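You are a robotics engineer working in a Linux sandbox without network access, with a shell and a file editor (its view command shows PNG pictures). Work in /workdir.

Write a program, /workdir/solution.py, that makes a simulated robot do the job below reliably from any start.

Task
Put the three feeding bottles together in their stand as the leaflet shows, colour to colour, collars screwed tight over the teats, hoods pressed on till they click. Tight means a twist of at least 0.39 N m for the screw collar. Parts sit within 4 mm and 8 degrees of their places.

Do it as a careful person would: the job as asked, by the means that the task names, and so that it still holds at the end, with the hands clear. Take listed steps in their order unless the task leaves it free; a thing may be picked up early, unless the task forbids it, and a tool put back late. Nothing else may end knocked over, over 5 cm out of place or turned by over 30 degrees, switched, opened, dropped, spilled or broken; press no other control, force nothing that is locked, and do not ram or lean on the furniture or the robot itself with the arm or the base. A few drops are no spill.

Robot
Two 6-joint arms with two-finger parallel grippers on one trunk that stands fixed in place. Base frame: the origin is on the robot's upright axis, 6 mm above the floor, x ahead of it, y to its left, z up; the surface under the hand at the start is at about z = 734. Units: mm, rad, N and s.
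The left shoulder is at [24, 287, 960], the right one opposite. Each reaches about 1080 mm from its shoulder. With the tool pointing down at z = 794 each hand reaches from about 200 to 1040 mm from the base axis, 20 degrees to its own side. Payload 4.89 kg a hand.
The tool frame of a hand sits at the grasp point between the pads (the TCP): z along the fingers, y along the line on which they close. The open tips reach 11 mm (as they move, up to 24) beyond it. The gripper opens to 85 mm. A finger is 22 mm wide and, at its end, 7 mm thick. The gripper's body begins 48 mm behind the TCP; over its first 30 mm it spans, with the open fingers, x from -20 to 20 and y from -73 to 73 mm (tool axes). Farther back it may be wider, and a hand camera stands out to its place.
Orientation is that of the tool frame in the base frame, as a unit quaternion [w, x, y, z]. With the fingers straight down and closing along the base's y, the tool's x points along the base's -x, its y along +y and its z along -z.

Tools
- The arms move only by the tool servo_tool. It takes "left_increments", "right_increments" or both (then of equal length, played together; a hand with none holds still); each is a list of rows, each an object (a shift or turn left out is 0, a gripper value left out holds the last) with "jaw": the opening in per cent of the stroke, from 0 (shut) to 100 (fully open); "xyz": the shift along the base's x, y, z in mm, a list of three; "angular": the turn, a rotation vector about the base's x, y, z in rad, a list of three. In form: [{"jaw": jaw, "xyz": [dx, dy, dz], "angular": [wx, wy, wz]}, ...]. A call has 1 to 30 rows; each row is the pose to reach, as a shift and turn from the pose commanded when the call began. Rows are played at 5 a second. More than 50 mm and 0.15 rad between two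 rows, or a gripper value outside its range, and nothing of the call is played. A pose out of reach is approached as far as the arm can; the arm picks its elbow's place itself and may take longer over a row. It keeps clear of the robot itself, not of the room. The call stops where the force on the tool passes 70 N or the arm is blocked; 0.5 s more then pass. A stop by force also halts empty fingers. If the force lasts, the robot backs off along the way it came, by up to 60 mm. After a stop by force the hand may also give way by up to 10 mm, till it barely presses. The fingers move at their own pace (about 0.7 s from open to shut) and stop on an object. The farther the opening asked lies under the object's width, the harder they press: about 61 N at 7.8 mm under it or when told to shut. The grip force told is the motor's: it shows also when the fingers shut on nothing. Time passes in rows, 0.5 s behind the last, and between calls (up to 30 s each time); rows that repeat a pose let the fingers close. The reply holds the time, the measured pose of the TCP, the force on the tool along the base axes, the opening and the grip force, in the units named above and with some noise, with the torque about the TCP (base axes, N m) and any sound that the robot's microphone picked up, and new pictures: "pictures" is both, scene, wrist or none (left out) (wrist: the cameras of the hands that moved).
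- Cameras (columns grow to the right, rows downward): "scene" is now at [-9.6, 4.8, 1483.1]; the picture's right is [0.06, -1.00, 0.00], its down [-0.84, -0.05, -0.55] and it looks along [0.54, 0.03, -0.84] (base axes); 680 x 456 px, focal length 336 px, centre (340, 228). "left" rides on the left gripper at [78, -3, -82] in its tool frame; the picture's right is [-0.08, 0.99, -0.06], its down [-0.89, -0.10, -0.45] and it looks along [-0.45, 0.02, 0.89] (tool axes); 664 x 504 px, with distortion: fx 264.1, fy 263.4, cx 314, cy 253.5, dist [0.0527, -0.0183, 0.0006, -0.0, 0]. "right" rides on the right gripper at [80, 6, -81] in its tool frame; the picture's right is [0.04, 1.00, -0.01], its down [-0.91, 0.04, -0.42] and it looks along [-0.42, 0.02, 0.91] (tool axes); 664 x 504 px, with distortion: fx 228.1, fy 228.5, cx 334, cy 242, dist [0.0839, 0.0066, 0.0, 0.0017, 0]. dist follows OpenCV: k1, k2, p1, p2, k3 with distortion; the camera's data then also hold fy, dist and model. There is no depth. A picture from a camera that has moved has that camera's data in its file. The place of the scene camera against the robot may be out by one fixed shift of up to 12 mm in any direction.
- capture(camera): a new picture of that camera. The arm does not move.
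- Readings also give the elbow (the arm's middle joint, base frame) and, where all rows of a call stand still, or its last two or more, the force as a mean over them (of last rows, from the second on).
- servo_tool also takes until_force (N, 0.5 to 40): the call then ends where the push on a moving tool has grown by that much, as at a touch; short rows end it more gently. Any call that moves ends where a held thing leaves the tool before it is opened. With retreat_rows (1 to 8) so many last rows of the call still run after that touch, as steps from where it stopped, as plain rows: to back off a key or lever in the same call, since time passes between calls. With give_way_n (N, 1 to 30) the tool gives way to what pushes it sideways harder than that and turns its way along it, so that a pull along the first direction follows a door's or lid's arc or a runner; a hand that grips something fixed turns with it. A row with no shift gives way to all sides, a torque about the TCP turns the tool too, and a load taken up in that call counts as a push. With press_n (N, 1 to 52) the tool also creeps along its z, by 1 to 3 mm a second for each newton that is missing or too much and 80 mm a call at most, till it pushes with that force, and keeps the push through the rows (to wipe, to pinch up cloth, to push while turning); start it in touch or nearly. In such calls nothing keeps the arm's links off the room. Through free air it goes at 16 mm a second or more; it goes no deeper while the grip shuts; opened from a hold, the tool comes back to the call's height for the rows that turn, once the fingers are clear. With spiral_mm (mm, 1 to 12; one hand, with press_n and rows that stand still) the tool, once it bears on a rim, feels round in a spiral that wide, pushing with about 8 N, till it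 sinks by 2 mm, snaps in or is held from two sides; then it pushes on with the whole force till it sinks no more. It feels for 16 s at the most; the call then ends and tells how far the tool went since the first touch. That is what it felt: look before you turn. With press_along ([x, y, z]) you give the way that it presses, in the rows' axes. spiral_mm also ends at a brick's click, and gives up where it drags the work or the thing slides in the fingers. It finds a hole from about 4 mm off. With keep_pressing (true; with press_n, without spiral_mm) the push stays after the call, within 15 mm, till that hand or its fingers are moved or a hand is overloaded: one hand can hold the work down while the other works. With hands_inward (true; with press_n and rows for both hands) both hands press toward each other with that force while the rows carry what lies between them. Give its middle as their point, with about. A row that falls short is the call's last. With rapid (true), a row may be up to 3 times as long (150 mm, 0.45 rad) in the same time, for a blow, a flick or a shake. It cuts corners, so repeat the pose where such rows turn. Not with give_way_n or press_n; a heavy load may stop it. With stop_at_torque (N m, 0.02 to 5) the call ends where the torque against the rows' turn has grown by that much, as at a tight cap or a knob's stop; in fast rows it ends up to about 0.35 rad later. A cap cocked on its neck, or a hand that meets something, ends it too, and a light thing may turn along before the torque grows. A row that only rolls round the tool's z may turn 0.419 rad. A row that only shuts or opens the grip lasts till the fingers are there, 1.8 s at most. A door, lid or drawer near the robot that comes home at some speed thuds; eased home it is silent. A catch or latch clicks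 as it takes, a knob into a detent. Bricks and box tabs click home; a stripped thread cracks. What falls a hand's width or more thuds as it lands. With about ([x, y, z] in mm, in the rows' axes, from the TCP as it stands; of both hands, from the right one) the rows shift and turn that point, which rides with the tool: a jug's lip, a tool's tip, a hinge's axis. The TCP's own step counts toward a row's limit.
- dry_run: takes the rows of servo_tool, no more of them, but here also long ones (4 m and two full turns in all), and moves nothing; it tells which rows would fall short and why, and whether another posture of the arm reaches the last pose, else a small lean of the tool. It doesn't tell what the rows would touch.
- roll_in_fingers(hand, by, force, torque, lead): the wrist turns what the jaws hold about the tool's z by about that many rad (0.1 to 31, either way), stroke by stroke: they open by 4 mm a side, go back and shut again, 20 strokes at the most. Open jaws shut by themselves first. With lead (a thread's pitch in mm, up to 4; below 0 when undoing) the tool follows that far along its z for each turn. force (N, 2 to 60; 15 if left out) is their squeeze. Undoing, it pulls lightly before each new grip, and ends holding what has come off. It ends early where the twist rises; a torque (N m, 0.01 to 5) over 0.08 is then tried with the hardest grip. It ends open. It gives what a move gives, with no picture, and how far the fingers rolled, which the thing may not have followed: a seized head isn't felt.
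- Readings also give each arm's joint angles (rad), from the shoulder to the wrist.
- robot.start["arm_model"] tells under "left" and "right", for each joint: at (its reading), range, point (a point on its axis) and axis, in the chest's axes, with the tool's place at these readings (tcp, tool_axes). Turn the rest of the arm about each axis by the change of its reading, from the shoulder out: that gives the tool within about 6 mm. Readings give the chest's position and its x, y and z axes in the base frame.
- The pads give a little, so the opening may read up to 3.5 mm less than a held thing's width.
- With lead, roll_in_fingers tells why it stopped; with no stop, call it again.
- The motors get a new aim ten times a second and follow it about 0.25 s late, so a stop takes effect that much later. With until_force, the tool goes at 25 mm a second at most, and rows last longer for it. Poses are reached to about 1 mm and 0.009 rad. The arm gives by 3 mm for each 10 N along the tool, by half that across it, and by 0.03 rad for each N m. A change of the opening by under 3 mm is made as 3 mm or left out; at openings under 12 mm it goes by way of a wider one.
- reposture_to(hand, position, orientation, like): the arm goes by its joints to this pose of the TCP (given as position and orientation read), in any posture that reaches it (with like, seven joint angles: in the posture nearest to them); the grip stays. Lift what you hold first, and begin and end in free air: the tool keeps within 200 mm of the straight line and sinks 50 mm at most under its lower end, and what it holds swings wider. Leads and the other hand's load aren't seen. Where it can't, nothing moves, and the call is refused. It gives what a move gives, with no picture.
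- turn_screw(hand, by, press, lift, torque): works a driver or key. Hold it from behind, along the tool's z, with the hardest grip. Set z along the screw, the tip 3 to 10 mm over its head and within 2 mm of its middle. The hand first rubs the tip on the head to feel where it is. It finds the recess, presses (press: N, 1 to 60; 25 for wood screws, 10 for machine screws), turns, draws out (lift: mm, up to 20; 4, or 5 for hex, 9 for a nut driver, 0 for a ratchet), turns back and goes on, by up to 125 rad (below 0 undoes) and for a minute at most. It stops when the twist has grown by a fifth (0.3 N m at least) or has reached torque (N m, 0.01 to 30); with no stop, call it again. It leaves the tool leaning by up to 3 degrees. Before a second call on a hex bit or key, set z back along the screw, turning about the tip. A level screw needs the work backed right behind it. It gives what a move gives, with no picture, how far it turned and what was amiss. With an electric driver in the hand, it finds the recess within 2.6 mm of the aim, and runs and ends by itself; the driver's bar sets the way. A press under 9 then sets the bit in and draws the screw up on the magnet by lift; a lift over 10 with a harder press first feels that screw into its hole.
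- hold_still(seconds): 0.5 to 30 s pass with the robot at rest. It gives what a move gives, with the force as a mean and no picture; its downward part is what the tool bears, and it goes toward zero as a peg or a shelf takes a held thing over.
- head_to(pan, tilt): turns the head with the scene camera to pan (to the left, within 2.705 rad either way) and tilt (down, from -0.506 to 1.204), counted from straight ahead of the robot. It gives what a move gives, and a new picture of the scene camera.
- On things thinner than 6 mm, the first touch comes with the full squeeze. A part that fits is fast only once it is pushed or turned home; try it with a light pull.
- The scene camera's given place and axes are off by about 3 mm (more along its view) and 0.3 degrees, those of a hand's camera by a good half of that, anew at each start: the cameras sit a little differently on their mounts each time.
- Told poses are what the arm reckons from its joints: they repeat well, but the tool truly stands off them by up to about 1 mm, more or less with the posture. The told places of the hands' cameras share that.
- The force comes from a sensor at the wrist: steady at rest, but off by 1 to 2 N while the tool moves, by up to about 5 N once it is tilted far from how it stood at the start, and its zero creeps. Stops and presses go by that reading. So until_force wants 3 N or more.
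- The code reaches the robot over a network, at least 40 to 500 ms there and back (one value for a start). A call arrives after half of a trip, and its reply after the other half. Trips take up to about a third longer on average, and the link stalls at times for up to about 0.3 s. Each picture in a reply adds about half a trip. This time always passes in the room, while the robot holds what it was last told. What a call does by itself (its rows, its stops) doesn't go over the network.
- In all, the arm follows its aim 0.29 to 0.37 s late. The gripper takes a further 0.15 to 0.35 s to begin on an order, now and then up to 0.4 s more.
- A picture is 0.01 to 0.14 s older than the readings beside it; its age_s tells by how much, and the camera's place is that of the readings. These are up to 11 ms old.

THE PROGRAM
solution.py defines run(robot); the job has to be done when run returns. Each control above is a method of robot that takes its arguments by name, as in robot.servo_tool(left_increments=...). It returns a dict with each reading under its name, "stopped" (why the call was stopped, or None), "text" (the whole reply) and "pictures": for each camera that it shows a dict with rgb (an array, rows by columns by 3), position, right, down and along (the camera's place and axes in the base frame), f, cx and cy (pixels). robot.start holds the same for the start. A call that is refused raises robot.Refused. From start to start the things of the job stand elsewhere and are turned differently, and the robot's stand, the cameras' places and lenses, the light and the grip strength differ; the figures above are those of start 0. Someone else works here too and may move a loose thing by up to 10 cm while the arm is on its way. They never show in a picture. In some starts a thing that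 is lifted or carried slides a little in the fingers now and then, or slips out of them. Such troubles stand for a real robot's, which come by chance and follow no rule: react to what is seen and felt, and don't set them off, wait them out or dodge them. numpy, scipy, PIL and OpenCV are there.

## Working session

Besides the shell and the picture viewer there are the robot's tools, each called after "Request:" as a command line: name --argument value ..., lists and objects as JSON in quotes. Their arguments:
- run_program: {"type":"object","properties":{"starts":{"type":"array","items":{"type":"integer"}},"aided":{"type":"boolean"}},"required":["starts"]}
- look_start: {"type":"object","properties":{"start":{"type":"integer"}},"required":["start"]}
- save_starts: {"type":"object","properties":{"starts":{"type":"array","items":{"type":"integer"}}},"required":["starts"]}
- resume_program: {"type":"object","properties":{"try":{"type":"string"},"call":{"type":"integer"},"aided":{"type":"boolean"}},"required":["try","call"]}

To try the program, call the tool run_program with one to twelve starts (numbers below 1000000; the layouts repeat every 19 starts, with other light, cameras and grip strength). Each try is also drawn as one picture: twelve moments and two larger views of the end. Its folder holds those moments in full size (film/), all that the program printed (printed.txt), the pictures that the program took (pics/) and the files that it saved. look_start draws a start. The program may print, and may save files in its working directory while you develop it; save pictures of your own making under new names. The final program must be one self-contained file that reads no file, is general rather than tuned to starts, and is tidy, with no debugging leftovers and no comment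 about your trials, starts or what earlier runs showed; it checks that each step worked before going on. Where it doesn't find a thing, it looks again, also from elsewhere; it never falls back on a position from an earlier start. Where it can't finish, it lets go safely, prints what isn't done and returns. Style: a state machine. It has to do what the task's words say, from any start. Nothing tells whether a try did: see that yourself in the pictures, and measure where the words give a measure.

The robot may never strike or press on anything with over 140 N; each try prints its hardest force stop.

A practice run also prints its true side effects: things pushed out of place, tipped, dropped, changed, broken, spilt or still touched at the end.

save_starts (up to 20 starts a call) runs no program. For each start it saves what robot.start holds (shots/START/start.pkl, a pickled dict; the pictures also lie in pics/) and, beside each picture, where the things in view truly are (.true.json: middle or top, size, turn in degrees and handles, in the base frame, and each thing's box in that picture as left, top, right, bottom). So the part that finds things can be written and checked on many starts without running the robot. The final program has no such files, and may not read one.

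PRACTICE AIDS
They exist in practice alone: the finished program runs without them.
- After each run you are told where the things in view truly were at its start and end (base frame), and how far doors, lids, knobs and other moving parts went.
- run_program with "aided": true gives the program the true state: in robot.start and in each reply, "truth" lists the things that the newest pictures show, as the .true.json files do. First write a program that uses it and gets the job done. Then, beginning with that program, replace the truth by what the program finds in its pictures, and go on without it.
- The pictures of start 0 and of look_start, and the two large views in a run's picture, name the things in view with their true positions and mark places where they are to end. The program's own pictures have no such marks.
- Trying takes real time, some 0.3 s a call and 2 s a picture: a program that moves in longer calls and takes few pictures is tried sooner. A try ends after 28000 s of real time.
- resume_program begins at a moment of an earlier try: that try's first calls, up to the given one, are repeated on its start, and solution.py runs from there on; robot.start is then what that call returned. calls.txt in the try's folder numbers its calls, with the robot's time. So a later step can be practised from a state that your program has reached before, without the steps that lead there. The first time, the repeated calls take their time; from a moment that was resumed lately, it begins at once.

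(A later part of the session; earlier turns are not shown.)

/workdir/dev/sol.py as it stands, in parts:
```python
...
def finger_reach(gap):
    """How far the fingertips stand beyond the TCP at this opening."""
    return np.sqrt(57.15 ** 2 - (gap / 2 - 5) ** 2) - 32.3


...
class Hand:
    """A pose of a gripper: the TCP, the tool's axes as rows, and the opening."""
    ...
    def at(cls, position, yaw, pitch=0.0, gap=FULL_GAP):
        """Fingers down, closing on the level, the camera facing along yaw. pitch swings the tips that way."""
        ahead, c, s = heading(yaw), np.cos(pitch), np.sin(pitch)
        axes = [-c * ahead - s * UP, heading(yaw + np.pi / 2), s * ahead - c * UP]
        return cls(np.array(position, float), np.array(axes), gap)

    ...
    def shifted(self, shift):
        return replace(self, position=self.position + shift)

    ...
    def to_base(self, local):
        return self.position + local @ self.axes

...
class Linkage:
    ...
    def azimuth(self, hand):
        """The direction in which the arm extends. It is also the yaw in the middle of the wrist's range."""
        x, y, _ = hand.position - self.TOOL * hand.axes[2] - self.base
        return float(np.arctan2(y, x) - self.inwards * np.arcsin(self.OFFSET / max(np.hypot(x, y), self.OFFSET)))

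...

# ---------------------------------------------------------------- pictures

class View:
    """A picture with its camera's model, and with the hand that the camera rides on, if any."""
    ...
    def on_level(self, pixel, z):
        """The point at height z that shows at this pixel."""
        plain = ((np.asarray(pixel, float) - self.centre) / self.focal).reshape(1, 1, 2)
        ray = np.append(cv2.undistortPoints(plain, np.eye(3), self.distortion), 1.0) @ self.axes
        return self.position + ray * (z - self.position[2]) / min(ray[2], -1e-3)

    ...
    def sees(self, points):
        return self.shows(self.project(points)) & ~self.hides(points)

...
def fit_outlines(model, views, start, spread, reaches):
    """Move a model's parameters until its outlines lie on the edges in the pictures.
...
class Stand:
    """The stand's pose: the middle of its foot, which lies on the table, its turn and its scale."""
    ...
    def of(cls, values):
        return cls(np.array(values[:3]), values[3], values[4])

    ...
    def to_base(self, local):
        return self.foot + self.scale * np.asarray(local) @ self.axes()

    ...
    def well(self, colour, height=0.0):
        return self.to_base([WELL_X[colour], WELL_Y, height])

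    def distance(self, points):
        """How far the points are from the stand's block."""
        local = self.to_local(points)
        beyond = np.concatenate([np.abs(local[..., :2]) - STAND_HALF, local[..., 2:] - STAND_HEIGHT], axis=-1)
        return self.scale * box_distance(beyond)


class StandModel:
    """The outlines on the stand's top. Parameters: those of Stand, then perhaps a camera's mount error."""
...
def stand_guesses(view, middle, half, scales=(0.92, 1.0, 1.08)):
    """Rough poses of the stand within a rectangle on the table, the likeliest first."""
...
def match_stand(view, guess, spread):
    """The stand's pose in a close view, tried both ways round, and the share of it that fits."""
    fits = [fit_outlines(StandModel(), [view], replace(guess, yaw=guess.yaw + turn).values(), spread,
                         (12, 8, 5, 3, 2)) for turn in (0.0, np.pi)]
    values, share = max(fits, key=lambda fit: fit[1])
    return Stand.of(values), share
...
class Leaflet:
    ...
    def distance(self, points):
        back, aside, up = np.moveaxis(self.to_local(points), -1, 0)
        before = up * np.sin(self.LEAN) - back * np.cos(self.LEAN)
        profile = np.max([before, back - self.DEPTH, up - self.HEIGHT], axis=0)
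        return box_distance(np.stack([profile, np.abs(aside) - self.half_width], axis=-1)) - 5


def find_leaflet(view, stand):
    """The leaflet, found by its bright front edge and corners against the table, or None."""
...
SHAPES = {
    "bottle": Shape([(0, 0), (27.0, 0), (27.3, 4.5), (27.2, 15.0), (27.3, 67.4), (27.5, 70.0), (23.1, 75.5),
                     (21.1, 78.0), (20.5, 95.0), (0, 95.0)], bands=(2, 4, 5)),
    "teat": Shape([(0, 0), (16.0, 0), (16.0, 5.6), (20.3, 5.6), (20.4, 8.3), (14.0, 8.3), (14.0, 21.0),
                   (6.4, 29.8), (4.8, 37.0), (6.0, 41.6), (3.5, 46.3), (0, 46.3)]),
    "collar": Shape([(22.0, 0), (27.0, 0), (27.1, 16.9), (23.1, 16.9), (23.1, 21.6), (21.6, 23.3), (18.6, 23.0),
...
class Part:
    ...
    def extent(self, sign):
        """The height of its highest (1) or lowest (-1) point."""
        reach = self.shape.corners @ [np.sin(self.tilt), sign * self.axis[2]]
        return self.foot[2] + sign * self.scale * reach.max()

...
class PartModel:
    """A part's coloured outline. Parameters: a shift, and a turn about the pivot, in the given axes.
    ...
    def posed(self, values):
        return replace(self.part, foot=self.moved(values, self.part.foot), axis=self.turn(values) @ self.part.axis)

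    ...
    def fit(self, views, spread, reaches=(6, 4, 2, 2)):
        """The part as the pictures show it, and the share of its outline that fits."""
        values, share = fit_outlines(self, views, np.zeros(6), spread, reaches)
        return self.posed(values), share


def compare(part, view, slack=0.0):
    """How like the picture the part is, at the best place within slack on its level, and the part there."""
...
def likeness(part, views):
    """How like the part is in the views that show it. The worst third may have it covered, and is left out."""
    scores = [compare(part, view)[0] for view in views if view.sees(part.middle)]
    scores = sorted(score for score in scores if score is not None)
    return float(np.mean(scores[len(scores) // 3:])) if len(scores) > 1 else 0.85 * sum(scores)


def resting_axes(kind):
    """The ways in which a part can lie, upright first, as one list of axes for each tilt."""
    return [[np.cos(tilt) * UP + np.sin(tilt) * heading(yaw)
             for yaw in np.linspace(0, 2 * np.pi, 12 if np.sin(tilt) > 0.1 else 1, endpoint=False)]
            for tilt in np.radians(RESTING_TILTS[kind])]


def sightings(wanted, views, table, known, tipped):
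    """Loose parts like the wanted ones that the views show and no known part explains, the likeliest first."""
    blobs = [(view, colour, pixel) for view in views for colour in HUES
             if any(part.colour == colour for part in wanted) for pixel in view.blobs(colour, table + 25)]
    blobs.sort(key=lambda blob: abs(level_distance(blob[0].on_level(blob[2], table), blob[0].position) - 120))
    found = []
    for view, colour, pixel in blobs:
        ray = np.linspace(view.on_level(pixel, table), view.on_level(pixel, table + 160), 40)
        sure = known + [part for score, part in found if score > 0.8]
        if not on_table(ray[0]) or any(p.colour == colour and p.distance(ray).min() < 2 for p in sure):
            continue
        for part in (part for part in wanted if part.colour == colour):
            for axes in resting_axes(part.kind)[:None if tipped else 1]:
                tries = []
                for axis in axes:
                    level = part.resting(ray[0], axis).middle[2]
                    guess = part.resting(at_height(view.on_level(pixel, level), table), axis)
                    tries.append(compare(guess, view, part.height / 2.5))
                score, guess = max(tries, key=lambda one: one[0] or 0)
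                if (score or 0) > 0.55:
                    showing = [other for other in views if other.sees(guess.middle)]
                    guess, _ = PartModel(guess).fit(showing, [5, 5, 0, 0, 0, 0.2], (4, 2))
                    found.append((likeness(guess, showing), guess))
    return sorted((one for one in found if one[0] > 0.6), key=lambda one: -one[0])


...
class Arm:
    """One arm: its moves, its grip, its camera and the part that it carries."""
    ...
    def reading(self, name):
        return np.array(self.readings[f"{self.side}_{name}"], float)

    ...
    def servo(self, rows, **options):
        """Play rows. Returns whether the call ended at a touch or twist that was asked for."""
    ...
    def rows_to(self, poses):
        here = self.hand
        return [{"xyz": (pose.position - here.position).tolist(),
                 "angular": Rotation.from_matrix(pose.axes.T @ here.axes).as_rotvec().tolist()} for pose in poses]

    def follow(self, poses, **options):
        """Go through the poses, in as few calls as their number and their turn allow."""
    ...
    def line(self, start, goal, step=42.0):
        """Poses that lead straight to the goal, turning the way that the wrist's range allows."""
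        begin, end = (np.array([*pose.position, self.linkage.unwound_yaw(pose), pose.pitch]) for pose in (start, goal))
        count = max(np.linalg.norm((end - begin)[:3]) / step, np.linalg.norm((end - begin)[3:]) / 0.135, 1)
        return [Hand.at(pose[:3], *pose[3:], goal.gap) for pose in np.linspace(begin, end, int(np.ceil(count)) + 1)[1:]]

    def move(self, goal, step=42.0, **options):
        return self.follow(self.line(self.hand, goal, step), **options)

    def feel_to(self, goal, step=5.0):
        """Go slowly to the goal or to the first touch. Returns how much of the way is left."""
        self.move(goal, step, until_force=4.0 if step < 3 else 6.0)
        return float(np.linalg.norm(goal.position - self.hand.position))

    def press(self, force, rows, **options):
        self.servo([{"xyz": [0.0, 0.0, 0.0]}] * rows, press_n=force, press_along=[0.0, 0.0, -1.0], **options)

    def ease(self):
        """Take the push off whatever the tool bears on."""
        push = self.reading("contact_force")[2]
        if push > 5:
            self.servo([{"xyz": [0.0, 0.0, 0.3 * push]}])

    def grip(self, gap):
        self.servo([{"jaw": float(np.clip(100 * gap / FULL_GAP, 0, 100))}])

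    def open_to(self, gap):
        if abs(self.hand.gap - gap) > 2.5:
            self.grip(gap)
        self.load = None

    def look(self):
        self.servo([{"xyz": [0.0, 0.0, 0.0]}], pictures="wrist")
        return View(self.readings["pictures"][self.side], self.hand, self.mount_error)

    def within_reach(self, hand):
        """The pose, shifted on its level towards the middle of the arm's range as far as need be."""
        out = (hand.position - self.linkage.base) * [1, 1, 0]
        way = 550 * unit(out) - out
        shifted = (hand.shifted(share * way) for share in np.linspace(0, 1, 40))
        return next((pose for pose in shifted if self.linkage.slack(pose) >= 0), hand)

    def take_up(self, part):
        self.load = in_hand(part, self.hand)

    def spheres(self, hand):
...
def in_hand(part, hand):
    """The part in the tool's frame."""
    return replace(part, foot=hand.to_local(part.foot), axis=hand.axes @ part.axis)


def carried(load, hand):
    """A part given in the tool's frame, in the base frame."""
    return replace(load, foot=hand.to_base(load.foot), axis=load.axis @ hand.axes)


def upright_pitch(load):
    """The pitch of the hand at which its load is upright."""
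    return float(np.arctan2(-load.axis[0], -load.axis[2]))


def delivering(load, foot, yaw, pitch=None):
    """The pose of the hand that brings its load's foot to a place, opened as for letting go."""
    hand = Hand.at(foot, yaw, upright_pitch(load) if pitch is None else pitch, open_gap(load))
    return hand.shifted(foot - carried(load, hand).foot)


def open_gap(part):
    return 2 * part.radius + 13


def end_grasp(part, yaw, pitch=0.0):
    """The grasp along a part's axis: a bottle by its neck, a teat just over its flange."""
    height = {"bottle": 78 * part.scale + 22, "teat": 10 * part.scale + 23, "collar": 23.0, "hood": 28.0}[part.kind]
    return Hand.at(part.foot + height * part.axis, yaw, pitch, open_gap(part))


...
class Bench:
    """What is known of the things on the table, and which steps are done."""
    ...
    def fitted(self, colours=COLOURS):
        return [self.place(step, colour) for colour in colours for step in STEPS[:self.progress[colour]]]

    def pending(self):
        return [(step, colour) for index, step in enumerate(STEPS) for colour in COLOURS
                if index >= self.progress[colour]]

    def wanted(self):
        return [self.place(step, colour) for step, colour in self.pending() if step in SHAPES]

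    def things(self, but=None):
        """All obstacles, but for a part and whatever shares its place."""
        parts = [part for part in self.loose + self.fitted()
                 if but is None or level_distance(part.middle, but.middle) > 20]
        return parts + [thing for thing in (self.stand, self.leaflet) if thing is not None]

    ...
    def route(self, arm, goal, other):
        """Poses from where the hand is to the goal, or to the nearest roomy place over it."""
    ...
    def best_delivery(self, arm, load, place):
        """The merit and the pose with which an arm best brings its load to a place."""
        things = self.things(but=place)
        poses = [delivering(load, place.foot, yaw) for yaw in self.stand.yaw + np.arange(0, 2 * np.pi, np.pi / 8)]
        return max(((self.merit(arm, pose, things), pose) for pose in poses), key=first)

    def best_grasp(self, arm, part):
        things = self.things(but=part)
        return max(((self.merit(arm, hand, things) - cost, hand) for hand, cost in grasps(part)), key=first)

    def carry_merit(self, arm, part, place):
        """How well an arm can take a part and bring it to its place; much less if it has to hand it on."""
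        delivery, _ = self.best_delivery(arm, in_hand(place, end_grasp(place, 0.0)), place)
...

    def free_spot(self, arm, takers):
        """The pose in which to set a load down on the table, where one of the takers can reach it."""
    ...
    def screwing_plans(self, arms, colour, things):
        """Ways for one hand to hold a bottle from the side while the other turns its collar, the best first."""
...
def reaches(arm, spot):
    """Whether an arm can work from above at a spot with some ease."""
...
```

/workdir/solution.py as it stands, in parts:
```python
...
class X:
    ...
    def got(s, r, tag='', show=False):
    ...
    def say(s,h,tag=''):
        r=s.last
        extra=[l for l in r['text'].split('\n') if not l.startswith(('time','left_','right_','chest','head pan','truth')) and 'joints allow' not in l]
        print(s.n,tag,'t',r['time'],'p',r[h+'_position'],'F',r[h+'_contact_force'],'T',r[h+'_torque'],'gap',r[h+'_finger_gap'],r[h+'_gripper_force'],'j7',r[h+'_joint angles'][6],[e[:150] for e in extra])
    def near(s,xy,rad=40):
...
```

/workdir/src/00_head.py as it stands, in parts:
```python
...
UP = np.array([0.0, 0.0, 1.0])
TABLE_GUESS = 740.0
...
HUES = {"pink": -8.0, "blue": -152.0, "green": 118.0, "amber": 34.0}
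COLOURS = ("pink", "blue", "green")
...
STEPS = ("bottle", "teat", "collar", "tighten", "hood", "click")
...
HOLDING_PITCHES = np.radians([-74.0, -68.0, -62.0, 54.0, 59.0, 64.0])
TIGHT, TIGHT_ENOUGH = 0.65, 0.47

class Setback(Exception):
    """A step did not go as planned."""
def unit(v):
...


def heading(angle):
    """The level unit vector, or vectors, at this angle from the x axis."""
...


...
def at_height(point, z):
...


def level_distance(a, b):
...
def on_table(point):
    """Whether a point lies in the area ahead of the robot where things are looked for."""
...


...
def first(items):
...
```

```bash
cd /workdir && cat > src/60_job.py <<'E'
# ---------------------------------------------------------------- the job

class State(Enum):
    FIND_STAND = auto()
    SURVEY = auto()
    CHOOSE = auto()
    PICK = auto()
    SET_DOWN = auto()
    SEAT = auto()
    TIGHTEN = auto()
    CLICK = auto()
    RECOVER = auto()
    INSPECT = auto()
    END = auto()


class Job:
    """The state machine. Each state is a method that does its step, checks it and names the next state.

    A check that fails raises Setback, which leads to RECOVER: the hands come clear, the
    bench is looked over afresh, and the work goes on from what is seen.
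    """
    SETBACKS, PICKS = 20, 45

    def __init__(self, robot):
        self.robot = robot
        readings = dict(robot.start)
        self.arms = [Arm(robot, side, readings) for side in ("left", "right")]
        self.bench = Bench()
        self.arm = self.arms[0]
        self.step = self.colour = self.part = None
        self.setbacks = self.picks = 0

    def run(self):
        state = State.FIND_STAND
        while state is not State.END:
            try:
                state = getattr(self, state.name.lower())()
            except (Setback, self.robot.Refused) as setback:
                print(f"{state.name.lower()}: {setback}")
                self.setbacks += 1
                state = State.RECOVER if self.setbacks <= self.SETBACKS else State.END
        self.end()

    # ---- moves and looks that the states share

    def other(self, arm):
        return self.arms[arm is self.arms[0]]

    def travel(self, arm, goal):
        arm.follow(self.bench.route(arm, arm.within_reach(goal), self.other(arm)))

    def park(self, arm):
        rest = Hand.at([420.0, -560.0 * arm.linkage.inwards, self.bench.table + 320], 0.0, gap=arm.hand.gap)
        if np.linalg.norm(rest.position - arm.hand.position) > 40:
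            self.travel(arm, rest)

    def look_over(self, arm, place):
        """A wide view from high up."""
        self.park(self.other(arm))
        self.travel(arm, Hand.at(at_height(place, self.bench.table + 290), 0.0, gap=arm.hand.gap))
        return arm.look()

    def look_down(self, arm, point, yaw, ahead=58.0):
        """A close view of a point, with the fingers so far ahead of it."""
        self.travel(arm, Hand.at(point + ahead * heading(yaw) + 60 * UP, yaw, gap=arm.hand.gap))
        return arm.look()

    def let_go(self, arm, gap):
        """Open the fingers and draw them back."""
        arm.ease()
        arm.open_to(gap)
        arm.move(arm.hand.shifted(40 * unit(UP - arm.hand.axes[2])), step=14.0)

    def track_stand(self, view):
        values, share = fit_outlines(StandModel(), [view], self.bench.stand.values(), [4, 4, 0, 0.03, 0], (6, 3, 2))
        if share < 0.35:
            raise Setback("the stand is not where it was")
        self.bench.stand = Stand.of(values)

    def locate(self, part, views, spread=(3, 3, 0, 0, 0, 0)):
        seen, share = PartModel(part).fit(views, spread)
        if share < 0.45:
            raise Setback(f"the {part.colour} {part.kind} is not where it should be")
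        return seen

    def base_of(self, step, colour, view):
        """Where a step's part has to go, going by what it sits on."""
        place = self.bench.place(step, colour)
        if step == "bottle":
            return place
        below = self.locate(self.bench.place(STEPS[STEPS.index(step) - 1], colour), [view])
        return replace(place, foot=at_height(below.foot, place.foot[2]))

    # ---- finding things

    def find_stand(self):
        """Find the stand, and from it the table's height, the parts' scale and the cameras' errors."""
        self.bench.stand = None
        for arm in self.arms:
            arm.move(replace(arm.hand, position=at_height(arm.hand.position, TABLE_GUESS + 330)))
            self.park(arm)
        for pan, tilt in ((0.0, 0.95), (0.4, 0.85), (-0.4, 0.85)):
            scene = View(self.robot.head_to(pan=pan, tilt=tilt)["pictures"]["scene"])
            for guess in stand_guesses(scene, np.array([620.0, 0.0, TABLE_GUESS]), (360, 500)):
                self.bench.stand, self.bench.leaflet = guess, find_leaflet(scene, guess)
                arms = sorted(self.arms, key=lambda arm: level_distance(arm.linkage.base, guess.foot))
                if self.calibrate(arms[0], rough=True) and self.calibrate(arms[1], rough=False):
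                    return State.SURVEY
        self.bench.stand = None
        raise Setback("the stand is not in sight")

    def calibrate(self, arm, rough):
        """Look at the stand from five sides and fit it together with the camera's mount."""
        self.park(self.other(arm))
        stand, views = self.bench.stand, []
        middle = arm.linkage.azimuth(Hand.at(stand.foot, 0.0))
        for turn, ahead, height, pitch in ((0, 30, 200, 0), (-1.5, 30, 130, 0), (0, -70, 130, 0.5),
                                           (1.5, 30, 130, 0), (2.7, 30, 160, 0)):
            self.travel(arm, Hand.at(stand.foot + ahead * heading(middle + turn) + height * UP, middle + turn, pitch))
            views.append(arm.look())
        if rough:
            stand = triangulate_stand(views, stand)
        spread = [10, 10, 10, 0.1, 0.05] if rough else [2, 2, 0.2, 0.01, 0.001]
        values, share = fit_outlines(StandModel(), views, [*stand.values(), *np.zeros(6)],
                                     spread + [2, 2, 3, 0.004, 0.004, 0.004], (8, 5, 3, 2, 2))
        if share > 0.6:
            self.bench.stand, arm.mount_error = Stand.of(values), values[5:]
        return share > 0.6

    def survey(self):
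        """Find the loose parts, from further places for as long as one is missing."""
        bench, views = self.bench, []
        for places in (((-20, 90), (130, 330), (-90, 310)), ((-200, 60), (-60, 540), (200, 540), (260, 130))):
            for arm in sorted(self.arms, key=lambda arm: level_distance(arm.hand.position, bench.stand.foot)):
                views += [self.look_over(arm, bench.stand.foot + (x, -y * arm.linkage.inwards, 0)) for x, y in places]
            bench.loose = find_parts(bench.wanted(), views, bench.stand, bench.fitted())
            if len(bench.loose) == len(bench.wanted()):
                break
        if bench.area is None:
            places = [thing.foot[:2] for thing in [*bench.loose, bench.stand]]
            bench.area = cv2.convexHull(np.float32(places))
        return State.CHOOSE

    def inspect(self):
        """See how far each bottle has truly got."""
        bench = self.bench
        arm = min(self.arms, key=lambda arm: abs(level_distance(arm.linkage.base, bench.stand.foot) - 550))
        view = self.look_over(arm, bench.stand.foot + (30, 0, 0))
        guesses = [bench.stand] + stand_guesses(view, bench.stand.foot, (160, 160), [bench.stand.scale])
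        stand, share = max((match_stand(view, guess, [20, 20, 0, 0.2, 0]) for guess in guesses), key=lambda fit: fit[1])
        if share < 0.35:
            raise Setback("the stand is not in sight")
        bench.stand = stand
        for colour in COLOURS:
            top = bench.stand.well(colour, 150.0)
            yaw = arm.linkage.azimuth(Hand.at(top, 0.0))
            view = self.look_down(arm, top, yaw)
            bench.progress[colour] = self.progress_seen(colour, view)
        return State.SURVEY if bench.wanted() else State.CHOOSE if bench.pending() else State.END

    def progress_seen(self, colour, view):
        believed = self.bench.progress[colour]
        for index in reversed(range(min(believed + 1, len(STEPS)))):
            if index == believed and STEPS[index] not in SHAPES:
                continue
            place = self.bench.place(STEPS[index], colour)
            seen, share = PartModel(place).fit([view], (3, 3, 0, 0, 0, 0), (5, 3, 2))
            if share > 0.55 and level_distance(seen.foot, place.foot) < 4:
                return index + 1
        return 0

    def choose(self):
        """Take the next step in the leaflet's order, with the part and the arm that suit it best."""
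        bench = self.bench
        if not bench.pending():
            return State.INSPECT
        self.step, self.colour = bench.pending()[0]
        if self.step not in SHAPES:
            return State[self.step.upper()]
        ways = [(bench.carry_merit(arm, part, place) + 4 * (arm is self.arm), arm, part, colour)
                for step, colour in bench.pending() if step == self.step for place in [bench.place(step, colour)]
                for part in bench.loose if (part.kind, part.colour) == (place.kind, place.colour) for arm in self.arms]
        merit, *way = max(ways, key=first, default=(-np.inf,))
        if not np.isfinite(merit):
            self.setbacks += 8
            raise Setback(f"no {self.step} for the {self.colour} bottle is in sight and in reach")
        self.arm, self.part, self.colour = way
        self.picks += 1
        return State.PICK if self.picks <= self.PICKS else State.END

    # ---- handling parts

    def pick(self):
        arm, bench, rough = self.arm, self.bench, self.part
        self.park(self.other(arm))
        arm.open_to(open_gap(rough))
        part = self.examine(arm, rough)
        bench.loose[bench.loose.index(rough)] = part
        merit, grasp = bench.best_grasp(arm, part)
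        if not np.isfinite(merit):
            return State.CHOOSE
        self.travel(arm, grasp)
        if arm.feel_to(grasp) > 5 and arm.feel_to(grasp) > 5:
            raise Setback("the fingers met something on their way down")
        self.close_on(arm, part)
        bench.loose.remove(part)
        arm.move(arm.hand.shifted(25 * UP), step=13.0)
        place = bench.place(self.step, self.colour)
        direct = part.kind == self.step and abs(upright_pitch(arm.load)) < 0.3
        return State.SEAT if direct and bench.best_delivery(arm, arm.load, place)[0] > -20 else State.SET_DOWN

    def examine(self, arm, rough):
        """The exact pose of a loose part, from two close views, and from two more if it has tipped."""
        top, yaw = at_height(rough.middle, rough.extent(1)), self.bench.best_grasp(arm, rough)[1].yaw
        views = [self.look_down(arm, top, yaw, ahead) for ahead in (58.0, -15.0)]
        part = closest_pose(rough, views, self.bench.stand)
        if part is not None and part.tilt > 0.1:
            top, middle = at_height(part.middle, part.extent(1)), arm.linkage.azimuth(arm.hand)
            views += [self.look_down(arm, top, middle + turn, -10.0) for turn in (-1.5, 1.5)]
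            part = closest_pose(part, views, self.bench.stand)
        if part is None:
            raise Setback(f"the {rough.colour} {rough.kind} is not where it was")
        return part

    @staticmethod
    def close_on(arm, part):
        """Grip a part: a hard one firmly, a teat only till it gives a little."""
        for gap in (33 * part.scale, 21 * part.scale) if part.kind == "teat" else (0.0,):
            arm.grip(gap)
            if arm.reading("gripper_force") > 4:
                break
        if arm.reading("gripper_force") < 2.5 or arm.hand.gap < 0.8 * part.radius:
            raise Setback(f"the fingers missed the {part.kind}")
        arm.take_up(part)

    def set_down(self):
        """Stand the load on a free spot: to right it, to hand it on, or to have it out of the way."""
        arm, bench = self.arm, self.bench
        seat = bench.stand.well(self.colour)
        goal = bench.free_spot(arm, [taker for taker in self.arms if reaches(taker, seat)] or self.arms)
        self.travel(arm, goal)
        arm.feel_to(goal.shifted(12 * UP))
        arm.feel_to(goal.shifted(-10 * UP), step=2.0)
        part = carried(arm.load, arm.hand)
        bench.loose.append(part.resting(at_height(part.middle, bench.table), UP if part.tilt < 0.6 else part.axis))
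        self.let_go(arm, goal.gap)
        return State.CHOOSE

    def seat(self):
        """Bring the load over its place, lower it by feel, and let go once it is down."""
        arm, bench = self.arm, self.bench
        place = bench.place(self.step, self.colour)
        yaw = bench.best_delivery(arm, arm.load, place)[1].yaw
        for _ in range(4):
            view = self.look_down(arm, delivering(arm.load, place.foot, yaw, 0.0).position, yaw)
            self.track_stand(view)
            place = self.base_of(self.step, self.colour, view)
            load = seen_in_hand(arm.load, view)
            if load is None or abs(upright_pitch(load)) > 0.3:
                break
            arm.load = load
            goal = delivering(load, place.foot, yaw)
            self.travel(arm, goal)
            arm.feel_to(goal.shifted((31 if self.step == "bottle" else 15) * UP))
            if has_slid(load, arm.look()):
                continue
            if self.lower_in(arm, goal):
                bench.progress[self.colour] += 1 + (self.step == "hood" and arm.heard_snap)
                self.let_go(arm, goal.gap)
                self.check_seated(arm, place, yaw)
                return State.CHOOSE
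            arm.move(arm.hand.shifted(40 * UP), step=14.0)
        return State.SET_DOWN

    def lower_in(self, arm, goal):
        """Lower the load until it bears, feeling round if it meets a rim. Returns whether it got down."""
        arm.heard_snap = False
        arm.feel_to(goal.shifted(-6 * UP), step=2.0)
        if arm.hand.position[2] - goal.position[2] > 3:
            arm.press(9, 3, spiral_mm=3)
        if self.step == "hood" and not arm.heard_snap and arm.hand.position[2] - goal.position[2] < 3:
            arm.press(25, 6)
        return arm.hand.position[2] - goal.position[2] < (5 if self.step == "bottle" else 3)

    def check_seated(self, arm, place, yaw):
        view = self.look_down(arm, place.foot + place.height * UP, yaw)
        if level_distance(self.locate(place, [view]).foot, place.foot) > 3:
            raise Setback(f"the {place.kind} sits off its place")

    # ---- screwing and pressing

    def tighten(self):
        """Hold the bottle from the side with one hand and screw its collar down with the other."""
        bench, collar = self.bench, self.bench.place("collar", self.colour)
        plan = self.plan_screwing(collar)
        if plan is None:
            return self.make_room(collar)
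        holder, turner = plan.holder, plan.turner
        self.park(turner)
        holder.open_to(plan.hold.gap)
        view = self.look_down(holder, collar.foot + 50 * UP, holder.linkage.azimuth(Hand.at(collar.foot, 0.0)))
        self.track_stand(view)
        hold = plan.hold.shifted(self.locate(collar, [view]).foot - collar.foot)
        self.travel(holder, hold)
        if holder.feel_to(hold) > 4 and holder.feel_to(hold) > 4:
            raise Setback("the holding hand met something on its way down")
        holder.grip(0.0)
        if abs(holder.hand.gap - 2 * collar.radius) > 7:
            raise Setback("the holding hand missed the bottle")
        turner.open_to(open_gap(collar))
        twist = self.screw(turner, collar, plan)
        self.let_go(turner, open_gap(collar))
        self.park(turner)
        holder.open_to(hold.gap)
        holder.move(holder.hand.shifted(110 * UP), step=14.0)
        if twist < TIGHT_ENOUGH:
            raise Setback(f"the {self.colour} collar took only {twist:.2f} N m")
        bench.progress[self.colour] += 1
        return State.CHOOSE

    def plan_screwing(self, collar):
        """The best plan that the holding arm can follow."""
        for plan in self.bench.screwing_plans(self.arms, self.colour, self.bench.things(but=collar))[:12]:
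            holder = plan.holder
            poses = holder.line(holder.hand, plan.hold.shifted(140 * UP))[::-3][::-1] + [plan.hold]
            reply = self.robot.dry_run(**{f"{holder.side}_increments": holder.rows_to(poses)})
            if "short" not in reply["text"]:
                return plan
        return None

    def make_room(self, collar):
        """Go on by moving the loose part nearest to the bottle out of the holding hand's way."""
        raise Setback(f"there is no room to hold the {self.colour} bottle")

    def screw(self, arm, collar, plan):
        """Turn a collar clockwise, stroke by stroke, until it is tight. Returns the twist that it took."""
        middle = plan.yaw - plan.stroke / 2
        views = [self.look_down(arm, collar.foot + 40 * UP, middle, ahead) for ahead in (58.0, 0.0)]
        collar = self.locate(collar, views, (3, 3, 3, 0, 0, 0))
        home = self.bench.place("tighten", self.colour).foot[2]
        if arm.feel_to(end_grasp(collar, middle)) > 4 and arm.feel_to(end_grasp(collar, middle)) > 4:
            raise Setback("the turning hand met something on its way down")
        for _ in range(int(24 / plan.stroke)):
            start = end_grasp(collar, plan.yaw)
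            arm.move(start)
            arm.move(start)
            rest = arm.reading("torque")[2]
            arm.grip(0.0)
            if abs(arm.hand.gap - 2 * collar.radius) > 7:
                raise Setback("the turning hand missed the collar")
            rows = [{"angular": [0.0, 0.0, -turn]} for turn in np.linspace(0, plan.stroke, 25)[1:]]
            stopped = arm.servo(rows, press_n=8, stop_at_torque=0.3)
            if stopped or arm.reading("torque")[2] - rest > 0.25:
                twist = self.nip_up(arm, rest)
                if twist >= TIGHT_ENOUGH:
                    return twist
            arm.open_to(start.gap)
            sunk = max(home, collar.foot[2] - THREAD_PITCH * plan.stroke / (2 * np.pi))
            collar = replace(collar, foot=at_height(collar.foot, sunk))
        return 0.0

    @staticmethod
    def nip_up(arm, rest):
        """Turn on in small steps until the twist at rest is well over what is asked."""
        for _ in range(8):
            arm.servo([{"angular": [0.0, 0.0, 0.0]}] * 2)
            twist = arm.reading("torque")[2] - rest
            if twist >= TIGHT:
                break
            arm.servo([{"angular": [0.0, 0.0, -0.035]}])
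        return twist

    def click(self):
        """Press on a hood's top with shut fingers until it clicks."""
        hood = self.bench.place("hood", self.colour)
        arm = self.arm = max(self.arms, key=lambda arm: self.bench.best_grasp(arm, hood)[0] + 8 * (arm is self.arm))
        yaw = self.bench.best_grasp(arm, hood)[1].yaw
        self.park(self.other(arm))
        arm.grip(0.0)
        view = self.look_down(arm, hood.foot + hood.height * UP, yaw)
        self.track_stand(view)
        hood = self.locate(hood, [view])
        top = Hand.at(hood.foot + (hood.height + finger_reach(0.0)) * UP, yaw, gap=0.0)
        self.travel(arm, top)
        arm.heard_snap = False
        arm.feel_to(top.shifted(-8 * UP), step=2.5)
        for force in (35, 52):
            if not arm.heard_snap:
                arm.press(force, 10)
        self.let_go(arm, 0.0)
        self.bench.progress[self.colour] += 1
        return State.CHOOSE

    # ---- setbacks and the end

    def clear_hands(self):
        """Let go of anything that stands by itself and lift the hands, the upper one first."""
        for arm in sorted(self.arms, key=lambda arm: -arm.hand.position[2]):
            if arm.load is None and arm.reading("gripper_force") > 2:
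                arm.ease()
                arm.open_to(arm.hand.gap + 14)
            if arm.load is None:
                self.park(arm)

    def recover(self):
        self.clear_hands()
        if self.bench.stand is None:
            return State.FIND_STAND
        return State.INSPECT

    def end(self):
        try:
            if self.arm.load is not None:
                self.set_down()
            self.clear_hands()
        except (Setback, self.robot.Refused) as setback:
            print(f"end: {setback}")
        left = self.bench.pending()
        print("Not done: " + ", ".join(f"{step} ({colour})" for step, colour in left) if left else "Done.")


def run(robot):
    Job(robot).run()
E
python3 - <<'E'
p='/workdir/src/25_stand.py'; s=open(p).read()
s=s.rstrip()+'''


def triangulate_stand(views, guess):
    """The stand's pose from a view from above, with its height from a second view."""
    eye = views[0].position
    guesses = stand_guesses(views[0], guess.foot, (120, 120))
    stand, _ = match_stand(views[0], guesses[0] if guesses else guess, [20, 20, 0, 0.2, 0.1])
    fits = [fit_outlines(StandModel(), views[:2], [*eye + k * (stand.foot - eye), stand.yaw, k * stand.scale],
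                         [5, 5, 5, 0.05, 0.03], (6, 3)) for k in np.linspace(0.88, 1.12, 13)]
    return Stand.of(max(fits, key=lambda fit: fit[1])[0])


'''; open(p,'w').write(s)
p='/workdir/src/35_part.py'; s=open(p).read()
s=s[:s.index('def sightings')]+'''def sightings(wanted, views, stand, known):
    """Loose parts like the wanted ones that the views show and no known part explains, the likeliest first."""
    table = stand.foot[2]
    blobs = [(view, colour, pixel) for view in views for colour in HUES
             if any(part.colour == colour for part in wanted) for pixel in view.blobs(colour, table + 25)]
    blobs.sort(key=lambda blob: abs(level_distance(blob[0].on_level(blob[2], table), blob[0].position) - 120))
    found = []
    for view, colour, pixel in blobs:
        ray = np.linspace(view.on_level(pixel, table), view.on_level(pixel, table + 160), 40)
        sure = known + [part for score, part in found if score > 0.87]
        if not on_table(ray[0]) or any(p.colour == colour and p.distance(ray).min() < 2 for p in sure):
            continue
        for part in {part.kind: part for part in wanted if part.colour == colour}.values():
            for axes in resting_axes(part.kind):
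                tries = []
                for axis in axes:
                    level = part.resting(ray[0], axis).middle[2]
                    guess = part.resting(at_height(view.on_level(pixel, level), table), axis)
                    tries.append(compare(guess, view, part.height / 2.5))
                score, guess = max(tries, key=lambda one: one[0] or 0)
                if (score or 0) > 0.55:
                    showing = [other for other in views if other.sees(guess.middle)]
                    guess, _ = PartModel(guess).fit(showing, [5, 5, 0, 0, 0, 0.2], (6, 3, 2))
                    found.append((likeness(guess, showing), guess))
    return sorted((one for one in found if one[0] > 0.6), key=first, reverse=True)


def find_parts(wanted, views, stand, known):
    """The likeliest sighting of each wanted part, no two of them in one place."""
    missing, parts = [(part.kind, part.colour) for part in wanted], []
    for _, part in sightings(wanted, views, stand, known):
        if (part.kind, part.colour) in missing and all(other.distance(part.middle) > 5 for other in parts):
            missing.remove((part.kind, part.colour))
            parts.append(part)
    return parts


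def closest_pose(rough, views, stand):
    """The pose that fits close views of a part best, however it lies, or None if it is not there."""
    guesses = [part for _, part in sightings([rough], views, stand, []) if level_distance(part.middle, rough.middle) < 35]
    fits = []
    for guess in [rough] + guesses[:6]:
        resting, share = PartModel(guess).fit(views, [5, 5, 0, 0, 0, 0.2], (8, 4, 2, 2))
        fits.append((share + 0.1, resting))
        leaning, share = PartModel(resting).fit(views, [5, 5, 5, 0.2, 0.2, 0.2], (8, 6, 4, 2, 2))
        fits.append((share, leaning))
    share, part = max(fits, key=first)
    return part if share > 0.5 else None


'''; open(p,'w').write(s)
p='/workdir/src/45_grasp.py'; s=open(p).read()
s=s.replace('''def upright_pitch''','''def fit_in_hand(load, view, start, reaches):
    """How a load has slid and turned between the pads, and the share of its outline that then fits."""
    hand = view.hand
    squash = min(hand.gap / (29.2 * load.scale), 1.0) if load.kind == "teat" else 1.0
    model = PartModel(carried(load, hand), hand.axes, hand.to_base(12 * UP), squash)
    guess = model.posed(np.array([start[0], 0, start[1], 0, start[2], 0]))
    part, share = PartModel(guess, hand.axes, model.pivot, squash).fit([view], [4, 1, 4, 0, 0.08, 0], reaches)
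    return share, in_hand(part, hand)


def seen_in_hand(load, view):
    """The load as it now sits in the fingers, or None if the picture does not tell."""
    fits = []
    for slide, turn in product((0, -4, 4, -8, 8), (0, -0.17, 0.17)):
        share, seen = fit_in_hand(load, view, (slide, slide, turn), (8, 5, 3, 2, 2))
        fits.append((share + 0.05 * (slide == turn == 0), seen))
        if share > 0.85:
            break
    share, seen = max(fits, key=first)
    return seen if share > 0.5 else None


def has_slid(load, view):
    share, seen = fit_in_hand(load, view, np.zeros(3), (6, 3, 2))
    return share < 0.35 or abs(seen.foot[0] - load.foot[0]) > 1.5 or abs(seen.foot[2] - load.foot[2]) > 3


def upright_pitch''',1); open(p,'w').write(s)
p='/workdir/src/00_head.py'; s=open(p).read()
s=s.replace('TIGHT, TIGHT_E','THREAD_PITCH = 3.0\nTIGHT, TIGHT_E'); open(p,'w').write(s)
p='/workdir/src/40_arm.py'; s=open(p).read()
s=s.replace('''        self.load = in_hand(part, self.hand)
''','''        """Note a part as gripped. The pads have centred it between them."""
        load = in_hand(part, self.hand)
        self.load = replace(load, foot=load.foot * [1, 0, 1], axis=unit(load.axis * [1, 0, 1]))
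'''); open(p,'w').write(s)
E
cat > dev/footer.py <<'E'


# ======== dev footer: logging only ========
import pickle as _pk, time as _tm, traceback as _tb
np.set_printoptions(precision=1, suppress=True, linewidth=220)
_LOG = open('log.txt', 'w'); _G = {'n': 0, 'truth': None, 't': 0, 'rec': []}
_NAME = {'bottle': 'feeding bottle', 'teat': 'latex teat', 'collar': 'screw collar', 'hood': 'teat hood'}
def _log(*a): print(_G['n'], 't%.0f' % _G['t'], *a, file=_LOG, flush=True)
def _err(part):
    T = [t for t in _G['truth'] or [] if t['name'] == _NAME[part.kind]]
    if not T: return ''
    t = min(T, key=lambda t: np.linalg.norm(t['centre'] - part.middle))
    return 'ERR %s truetilt %s' % (part.middle - t['centre'], t['tilt'])
def _ps(p): return 'None' if p is None else '%s %s %s tilt %.1f %s' % (p.colour, p.kind, p.middle, np.degrees(p.tilt), _err(p))
class _Proxy:
    def __init__(s, r): s.r = r; s.start = r.start; s.Refused = r.Refused; s.hook = None
    def __getattr__(s, name):
        def call(**k):
            if s.hook:
                r = s.hook(name, k)
                if r is not None: return r
            _G['n'] += 1
            try: r = getattr(s.r, name)(**k)
            except s.Refused as e: _log('  REFUSED', name, e); raise
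            _G['t'] = r.get('time', _G['t'])
            if r.get('pictures') and r.get('truth') is not None: _G['truth'] = r['truth']
            _G['rec'].append((name, k, {**r, 'pictures': {c: {a: b for a, b in p.items() if a != 'rgb'} for c, p in (r.get('pictures') or {}).items()}}))
            ex = [l[:110] for l in r['text'].split('\n') if not l.startswith(('time', 'left_', 'right_', 'chest', 'head pan', 'truth')) and 'joints allow' not in l]
            ex = ['TOUCH' if 'changed by as much' in l else l for l in ex]
            h = 'left' if 'left_increments' in k else 'right'
            o = {a: b for a, b in k.items() if 'increments' not in a and a != 'press_along'}; rows = k.get(h + '_increments', [])
            if name == 'servo_tool': _log('   .', h[0], len(rows), 'jaw' * ('jaw' in rows[0]), o or '', np.array(r[h + '_position']), 'F', np.array(r[h + '_contact_force']), 'Tz', r[h + '_torque'][2], 'g', r[h + '_finger_gap'], r[h + '_gripper_force'], 'j7', r[h + '_joint angles'][6], *ex)
            else: _log('   .', name, *ex)
            return r
        return call
def _wrap(owner, name, after):
    f = owner[name] if isinstance(owner, dict) else owner.__dict__[name]
    static = isinstance(f, staticmethod); g = f.__func__ if static else f
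    def w(*a, **k):
        r = g(*a, **k); after(r, *a); return r
    if isinstance(owner, dict): owner[name] = w
    else: setattr(owner, name, staticmethod(w) if static else w)
def _state(name):
    f = getattr(Job, name)
    def w(self):
        if name != 'choose': _log('==', name.upper(), self.step, self.colour, self.arm.side)
        try: return f(self)
        except Setback as e: _log('!! SETBACK', e); raise
    setattr(Job, name, w)
for _s in State: _state(_s.name.lower())
_wrap(globals(), 'fit_outlines', lambda r, *a: _G.update(share=round(r[1], 2)))
_wrap(Job, 'calibrate', lambda r, s, arm, *a: _log('calib', arm.side, _G['share'], s.bench.stand.foot, '%.3f' % s.bench.stand.scale, arm.mount_error[:3], [(t['centre'], t['foot_top_z'], round(t['size'][0] / 280, 3)) for t in _G['truth'] or [] if 'stand' in t['name']]))
_wrap(globals(), 'find_parts', lambda r, w, views, *a: [_log('found', _ps(p), '%.2f' % likeness(p, views)) for p in r] + [_log('found', len(r), 'of', len(w))])
_wrap(globals(), 'closest_pose', lambda r, p, views, *a: _log('pose', _ps(r), r and '%.2f' % PartModel(r).fit(views, [.01] * 6, (2,))[1]))
_wrap(globals(), 'seen_in_hand', lambda r, l, v: _log('inhand', r and (r.foot - l.foot, 'pitch %.1f' % np.degrees(upright_pitch(r)), _err(carried(r, v.hand)), '%.2f' % fit_in_hand(r, v, np.zeros(3), (2,))[0])))
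_wrap(globals(), 'has_slid', lambda r, l, v: _log('slid', r, _G['share'], _err(carried(l, v.hand))))
_wrap(Job, 'locate', lambda r, s, p, *a: _log('locate', _ps(r), 'shift', r.foot - p.foot, _G['share']))
_wrap(Job, 'track_stand', lambda r, s, v: _log('stand', s.bench.stand.foot, _G['share']))
_wrap(Job, 'lower_in', lambda r, s, arm, goal: _log('lowered', r, arm.hand.position - goal.position, 'snap' * arm.heard_snap))
_wrap(Job, 'screw', lambda r, *a: _log('TWIST %.2f' % r))
_wrap(Job, 'progress_seen', lambda r, s, c, *a: _log('progress', c, s.bench.progress[c], '->', r, _G['share']))
def run(robot):
    p = _Proxy(robot); t0 = _tm.process_time(); _G['truth'] = robot.start.get('truth')
    try:
        job = Job(p)
        if '_inject' in globals(): p.hook = _inject(job, p)
        job.run()
    except Exception:
        _log(_tb.format_exc()); print(_tb.format_exc()[-600:])
    finally:
        _log('cpu', round(_tm.process_time() - t0), 'TRUTH', [(t['name'][-6:], t['centre'], t['tilt'], t['foot_top_z']) for t in _G['truth'] or []])
        _pk.dump(({k: v for k, v in robot.start.items() if k != 'pictures'}, _G['rec']), open('rec.pkl', 'wb'))
E
cat > dev/build.sh <<'E'
#!/bin/bash
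# build.sh [dev|inject|final]
cd /workdir; cat src/*.py > dev/sol.py
case "$1" in
 dev) cat dev/sol.py dev/footer.py > solution.py;;
 inject) cat dev/sol.py dev/footer.py dev/inject.py > solution.py;;
 final) cp dev/sol.py solution.py;;
esac
python3 -m py_compile dev/sol.py
E
dev/build.sh dev; wc -l dev/sol.py
```

```text
1565 dev/sol.py
```

Request:
run_program --starts '[0,7]' --aided true

```text
start 0: the program ran to its end; ended at 1384 s after 539 calls; force stops 0; side effects: none; picture: runs/014_start0/film.png
truly, at the start (base frame, mm): bottle stand middle [534.0, 12.0, 748.0], turned 172.0 degrees; feeding bottle middle [672.0, 296.0, 782.0], turned -142.0 degrees; latex teat middle [550.0, 357.0, 757.0], turned -112.0 degrees; feeding bottle middle [339.0, 105.0, 782.0], turned 34.0 degrees; latex teat middle [301.0, -246.0, 757.0], turned 156.0 degrees; feeding bottle middle [439.0, 453.0, 782.0], turned -79.0 degrees; latex teat middle [424.0, 200.0, 757.0], turned -118.0 degrees; screw collar middle [291.0, -327.0, 745.0], turned -127.0 degrees; teat hood middle [617.0, 125.0, 757.0], turned -6.0 degrees; screw collar middle [552.0, -280.0, 745.0], turned 87.0 degrees; teat hood middle [414.0, -285.0, 757.0], turned -34.0 degrees; screw collar middle [580.0, -211.0, 745.0], turned 10.0 degrees; teat hood middle [408.0, -178.0, 757.0], turned 141.0 degrees; bottle leaflet middle [840.0, 25.0, 866.0], turned -105.0 degrees
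truly, at the end (base frame, mm): bottle stand middle [535.0, 16.0, 748.0], turned 172.0 degrees; feeding bottle middle [625.0, 1.0, 788.0], turned -174.0 degrees; latex teat middle [625.0, 1.0, 854.0], turned -157.0 degrees; feeding bottle middle [532.0, 9.0, 788.0], turned 27.0 degrees; latex teat middle [442.0, 24.0, 854.0], turned 179.0 degrees; feeding bottle middle [443.0, 24.0, 788.0], turned -135.0 degrees; latex teat middle [532.0, 9.0, 854.0], turned -138.0 degrees; screw collar middle [625.0, 1.0, 843.0], turned -178.0 degrees; teat hood middle [617.0, 125.0, 757.0], turned -6.0 degrees; screw collar middle [532.0, 9.0, 837.0], turned 26.0 degrees; teat hood middle [414.0, -285.0, 757.0], turned -34.0 degrees; screw collar middle [443.0, 24.0, 837.0], turned -114.0 degrees; teat hood middle [596.0, 246.0, 757.0], turned -180.0 degrees
seat: the green collar is not where it should be
choose: no bottle for the green bottle is in sight and in reach
choose: no bottle for the blue bottle is in sight and in reach
choose: no bottle for the blue bottle is in sight and in reach
Not done: bottle (blue), bottle (green), teat (blue), teat (green), collar (blue), collar (green), tighten (pink), tighten (blue), tighten (green), hood (pink), hood (blue), hood (green), click (pink), click (blue), click (green)

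start 7: the program ran to its end; ended at 1180 s after 518 calls; force stops 0; side effects: none; picture: runs/014_start7/film.png
truly, at the start (base frame, mm): bottle stand middle [446.0, 81.0, 758.0], turned -76.0 degrees; feeding bottle middle [557.0, 323.0, 793.0], turned -61.0 degrees; latex teat middle [486.0, 451.0, 768.0], turned 32.0 degrees; feeding bottle middle [598.0, 194.0, 793.0], turned -19.0 degrees; latex teat middle [329.0, -124.0, 768.0], turned -55.0 degrees; feeding bottle middle [574.0, 115.0, 793.0], turned -142.0 degrees; latex teat middle [288.0, 161.0, 768.0], turned 117.0 degrees; screw collar middle [462.0, -298.0, 755.0], turned -141.0 degrees; teat hood middle [398.0, -171.0, 768.0], turned 34.0 degrees; screw collar middle [577.0, -222.0, 755.0], turned -12.0 degrees; teat hood middle [332.0, 256.0, 768.0], turned -63.0 degrees; screw collar middle [283.0, -34.0, 755.0], turned -72.0 degrees; teat hood middle [336.0, -365.0, 768.0], turned -82.0 degrees; bottle leaflet middle [789.0, 51.0, 875.0], turned -87.0 degrees
truly, at the end (base frame, mm): bottle stand middle [448.0, 81.0, 758.0], turned -76.0 degrees; feeding bottle middle [429.0, 172.0, 800.0], turned -67.0 degrees; feeding bottle middle [453.0, 83.0, 800.0], turned -82.0 degrees; feeding bottle middle [478.0, -9.0, 800.0], turned -161.0 degrees; screw collar middle [429.0, 172.0, 851.0], turned -127.0 degrees; teat hood middle [429.0, 172.0, 881.0], turned 68.0 degrees; screw collar middle [453.0, 83.0, 851.0], turned 2.0 degrees; teat hood middle [453.0, 83.0, 881.0], turned -95.0 degrees; screw collar middle [478.0, -9.0, 850.0], turned -62.0 degrees; teat hood middle [478.0, -9.0, 881.0], turned -57.0 degrees
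Done.
```

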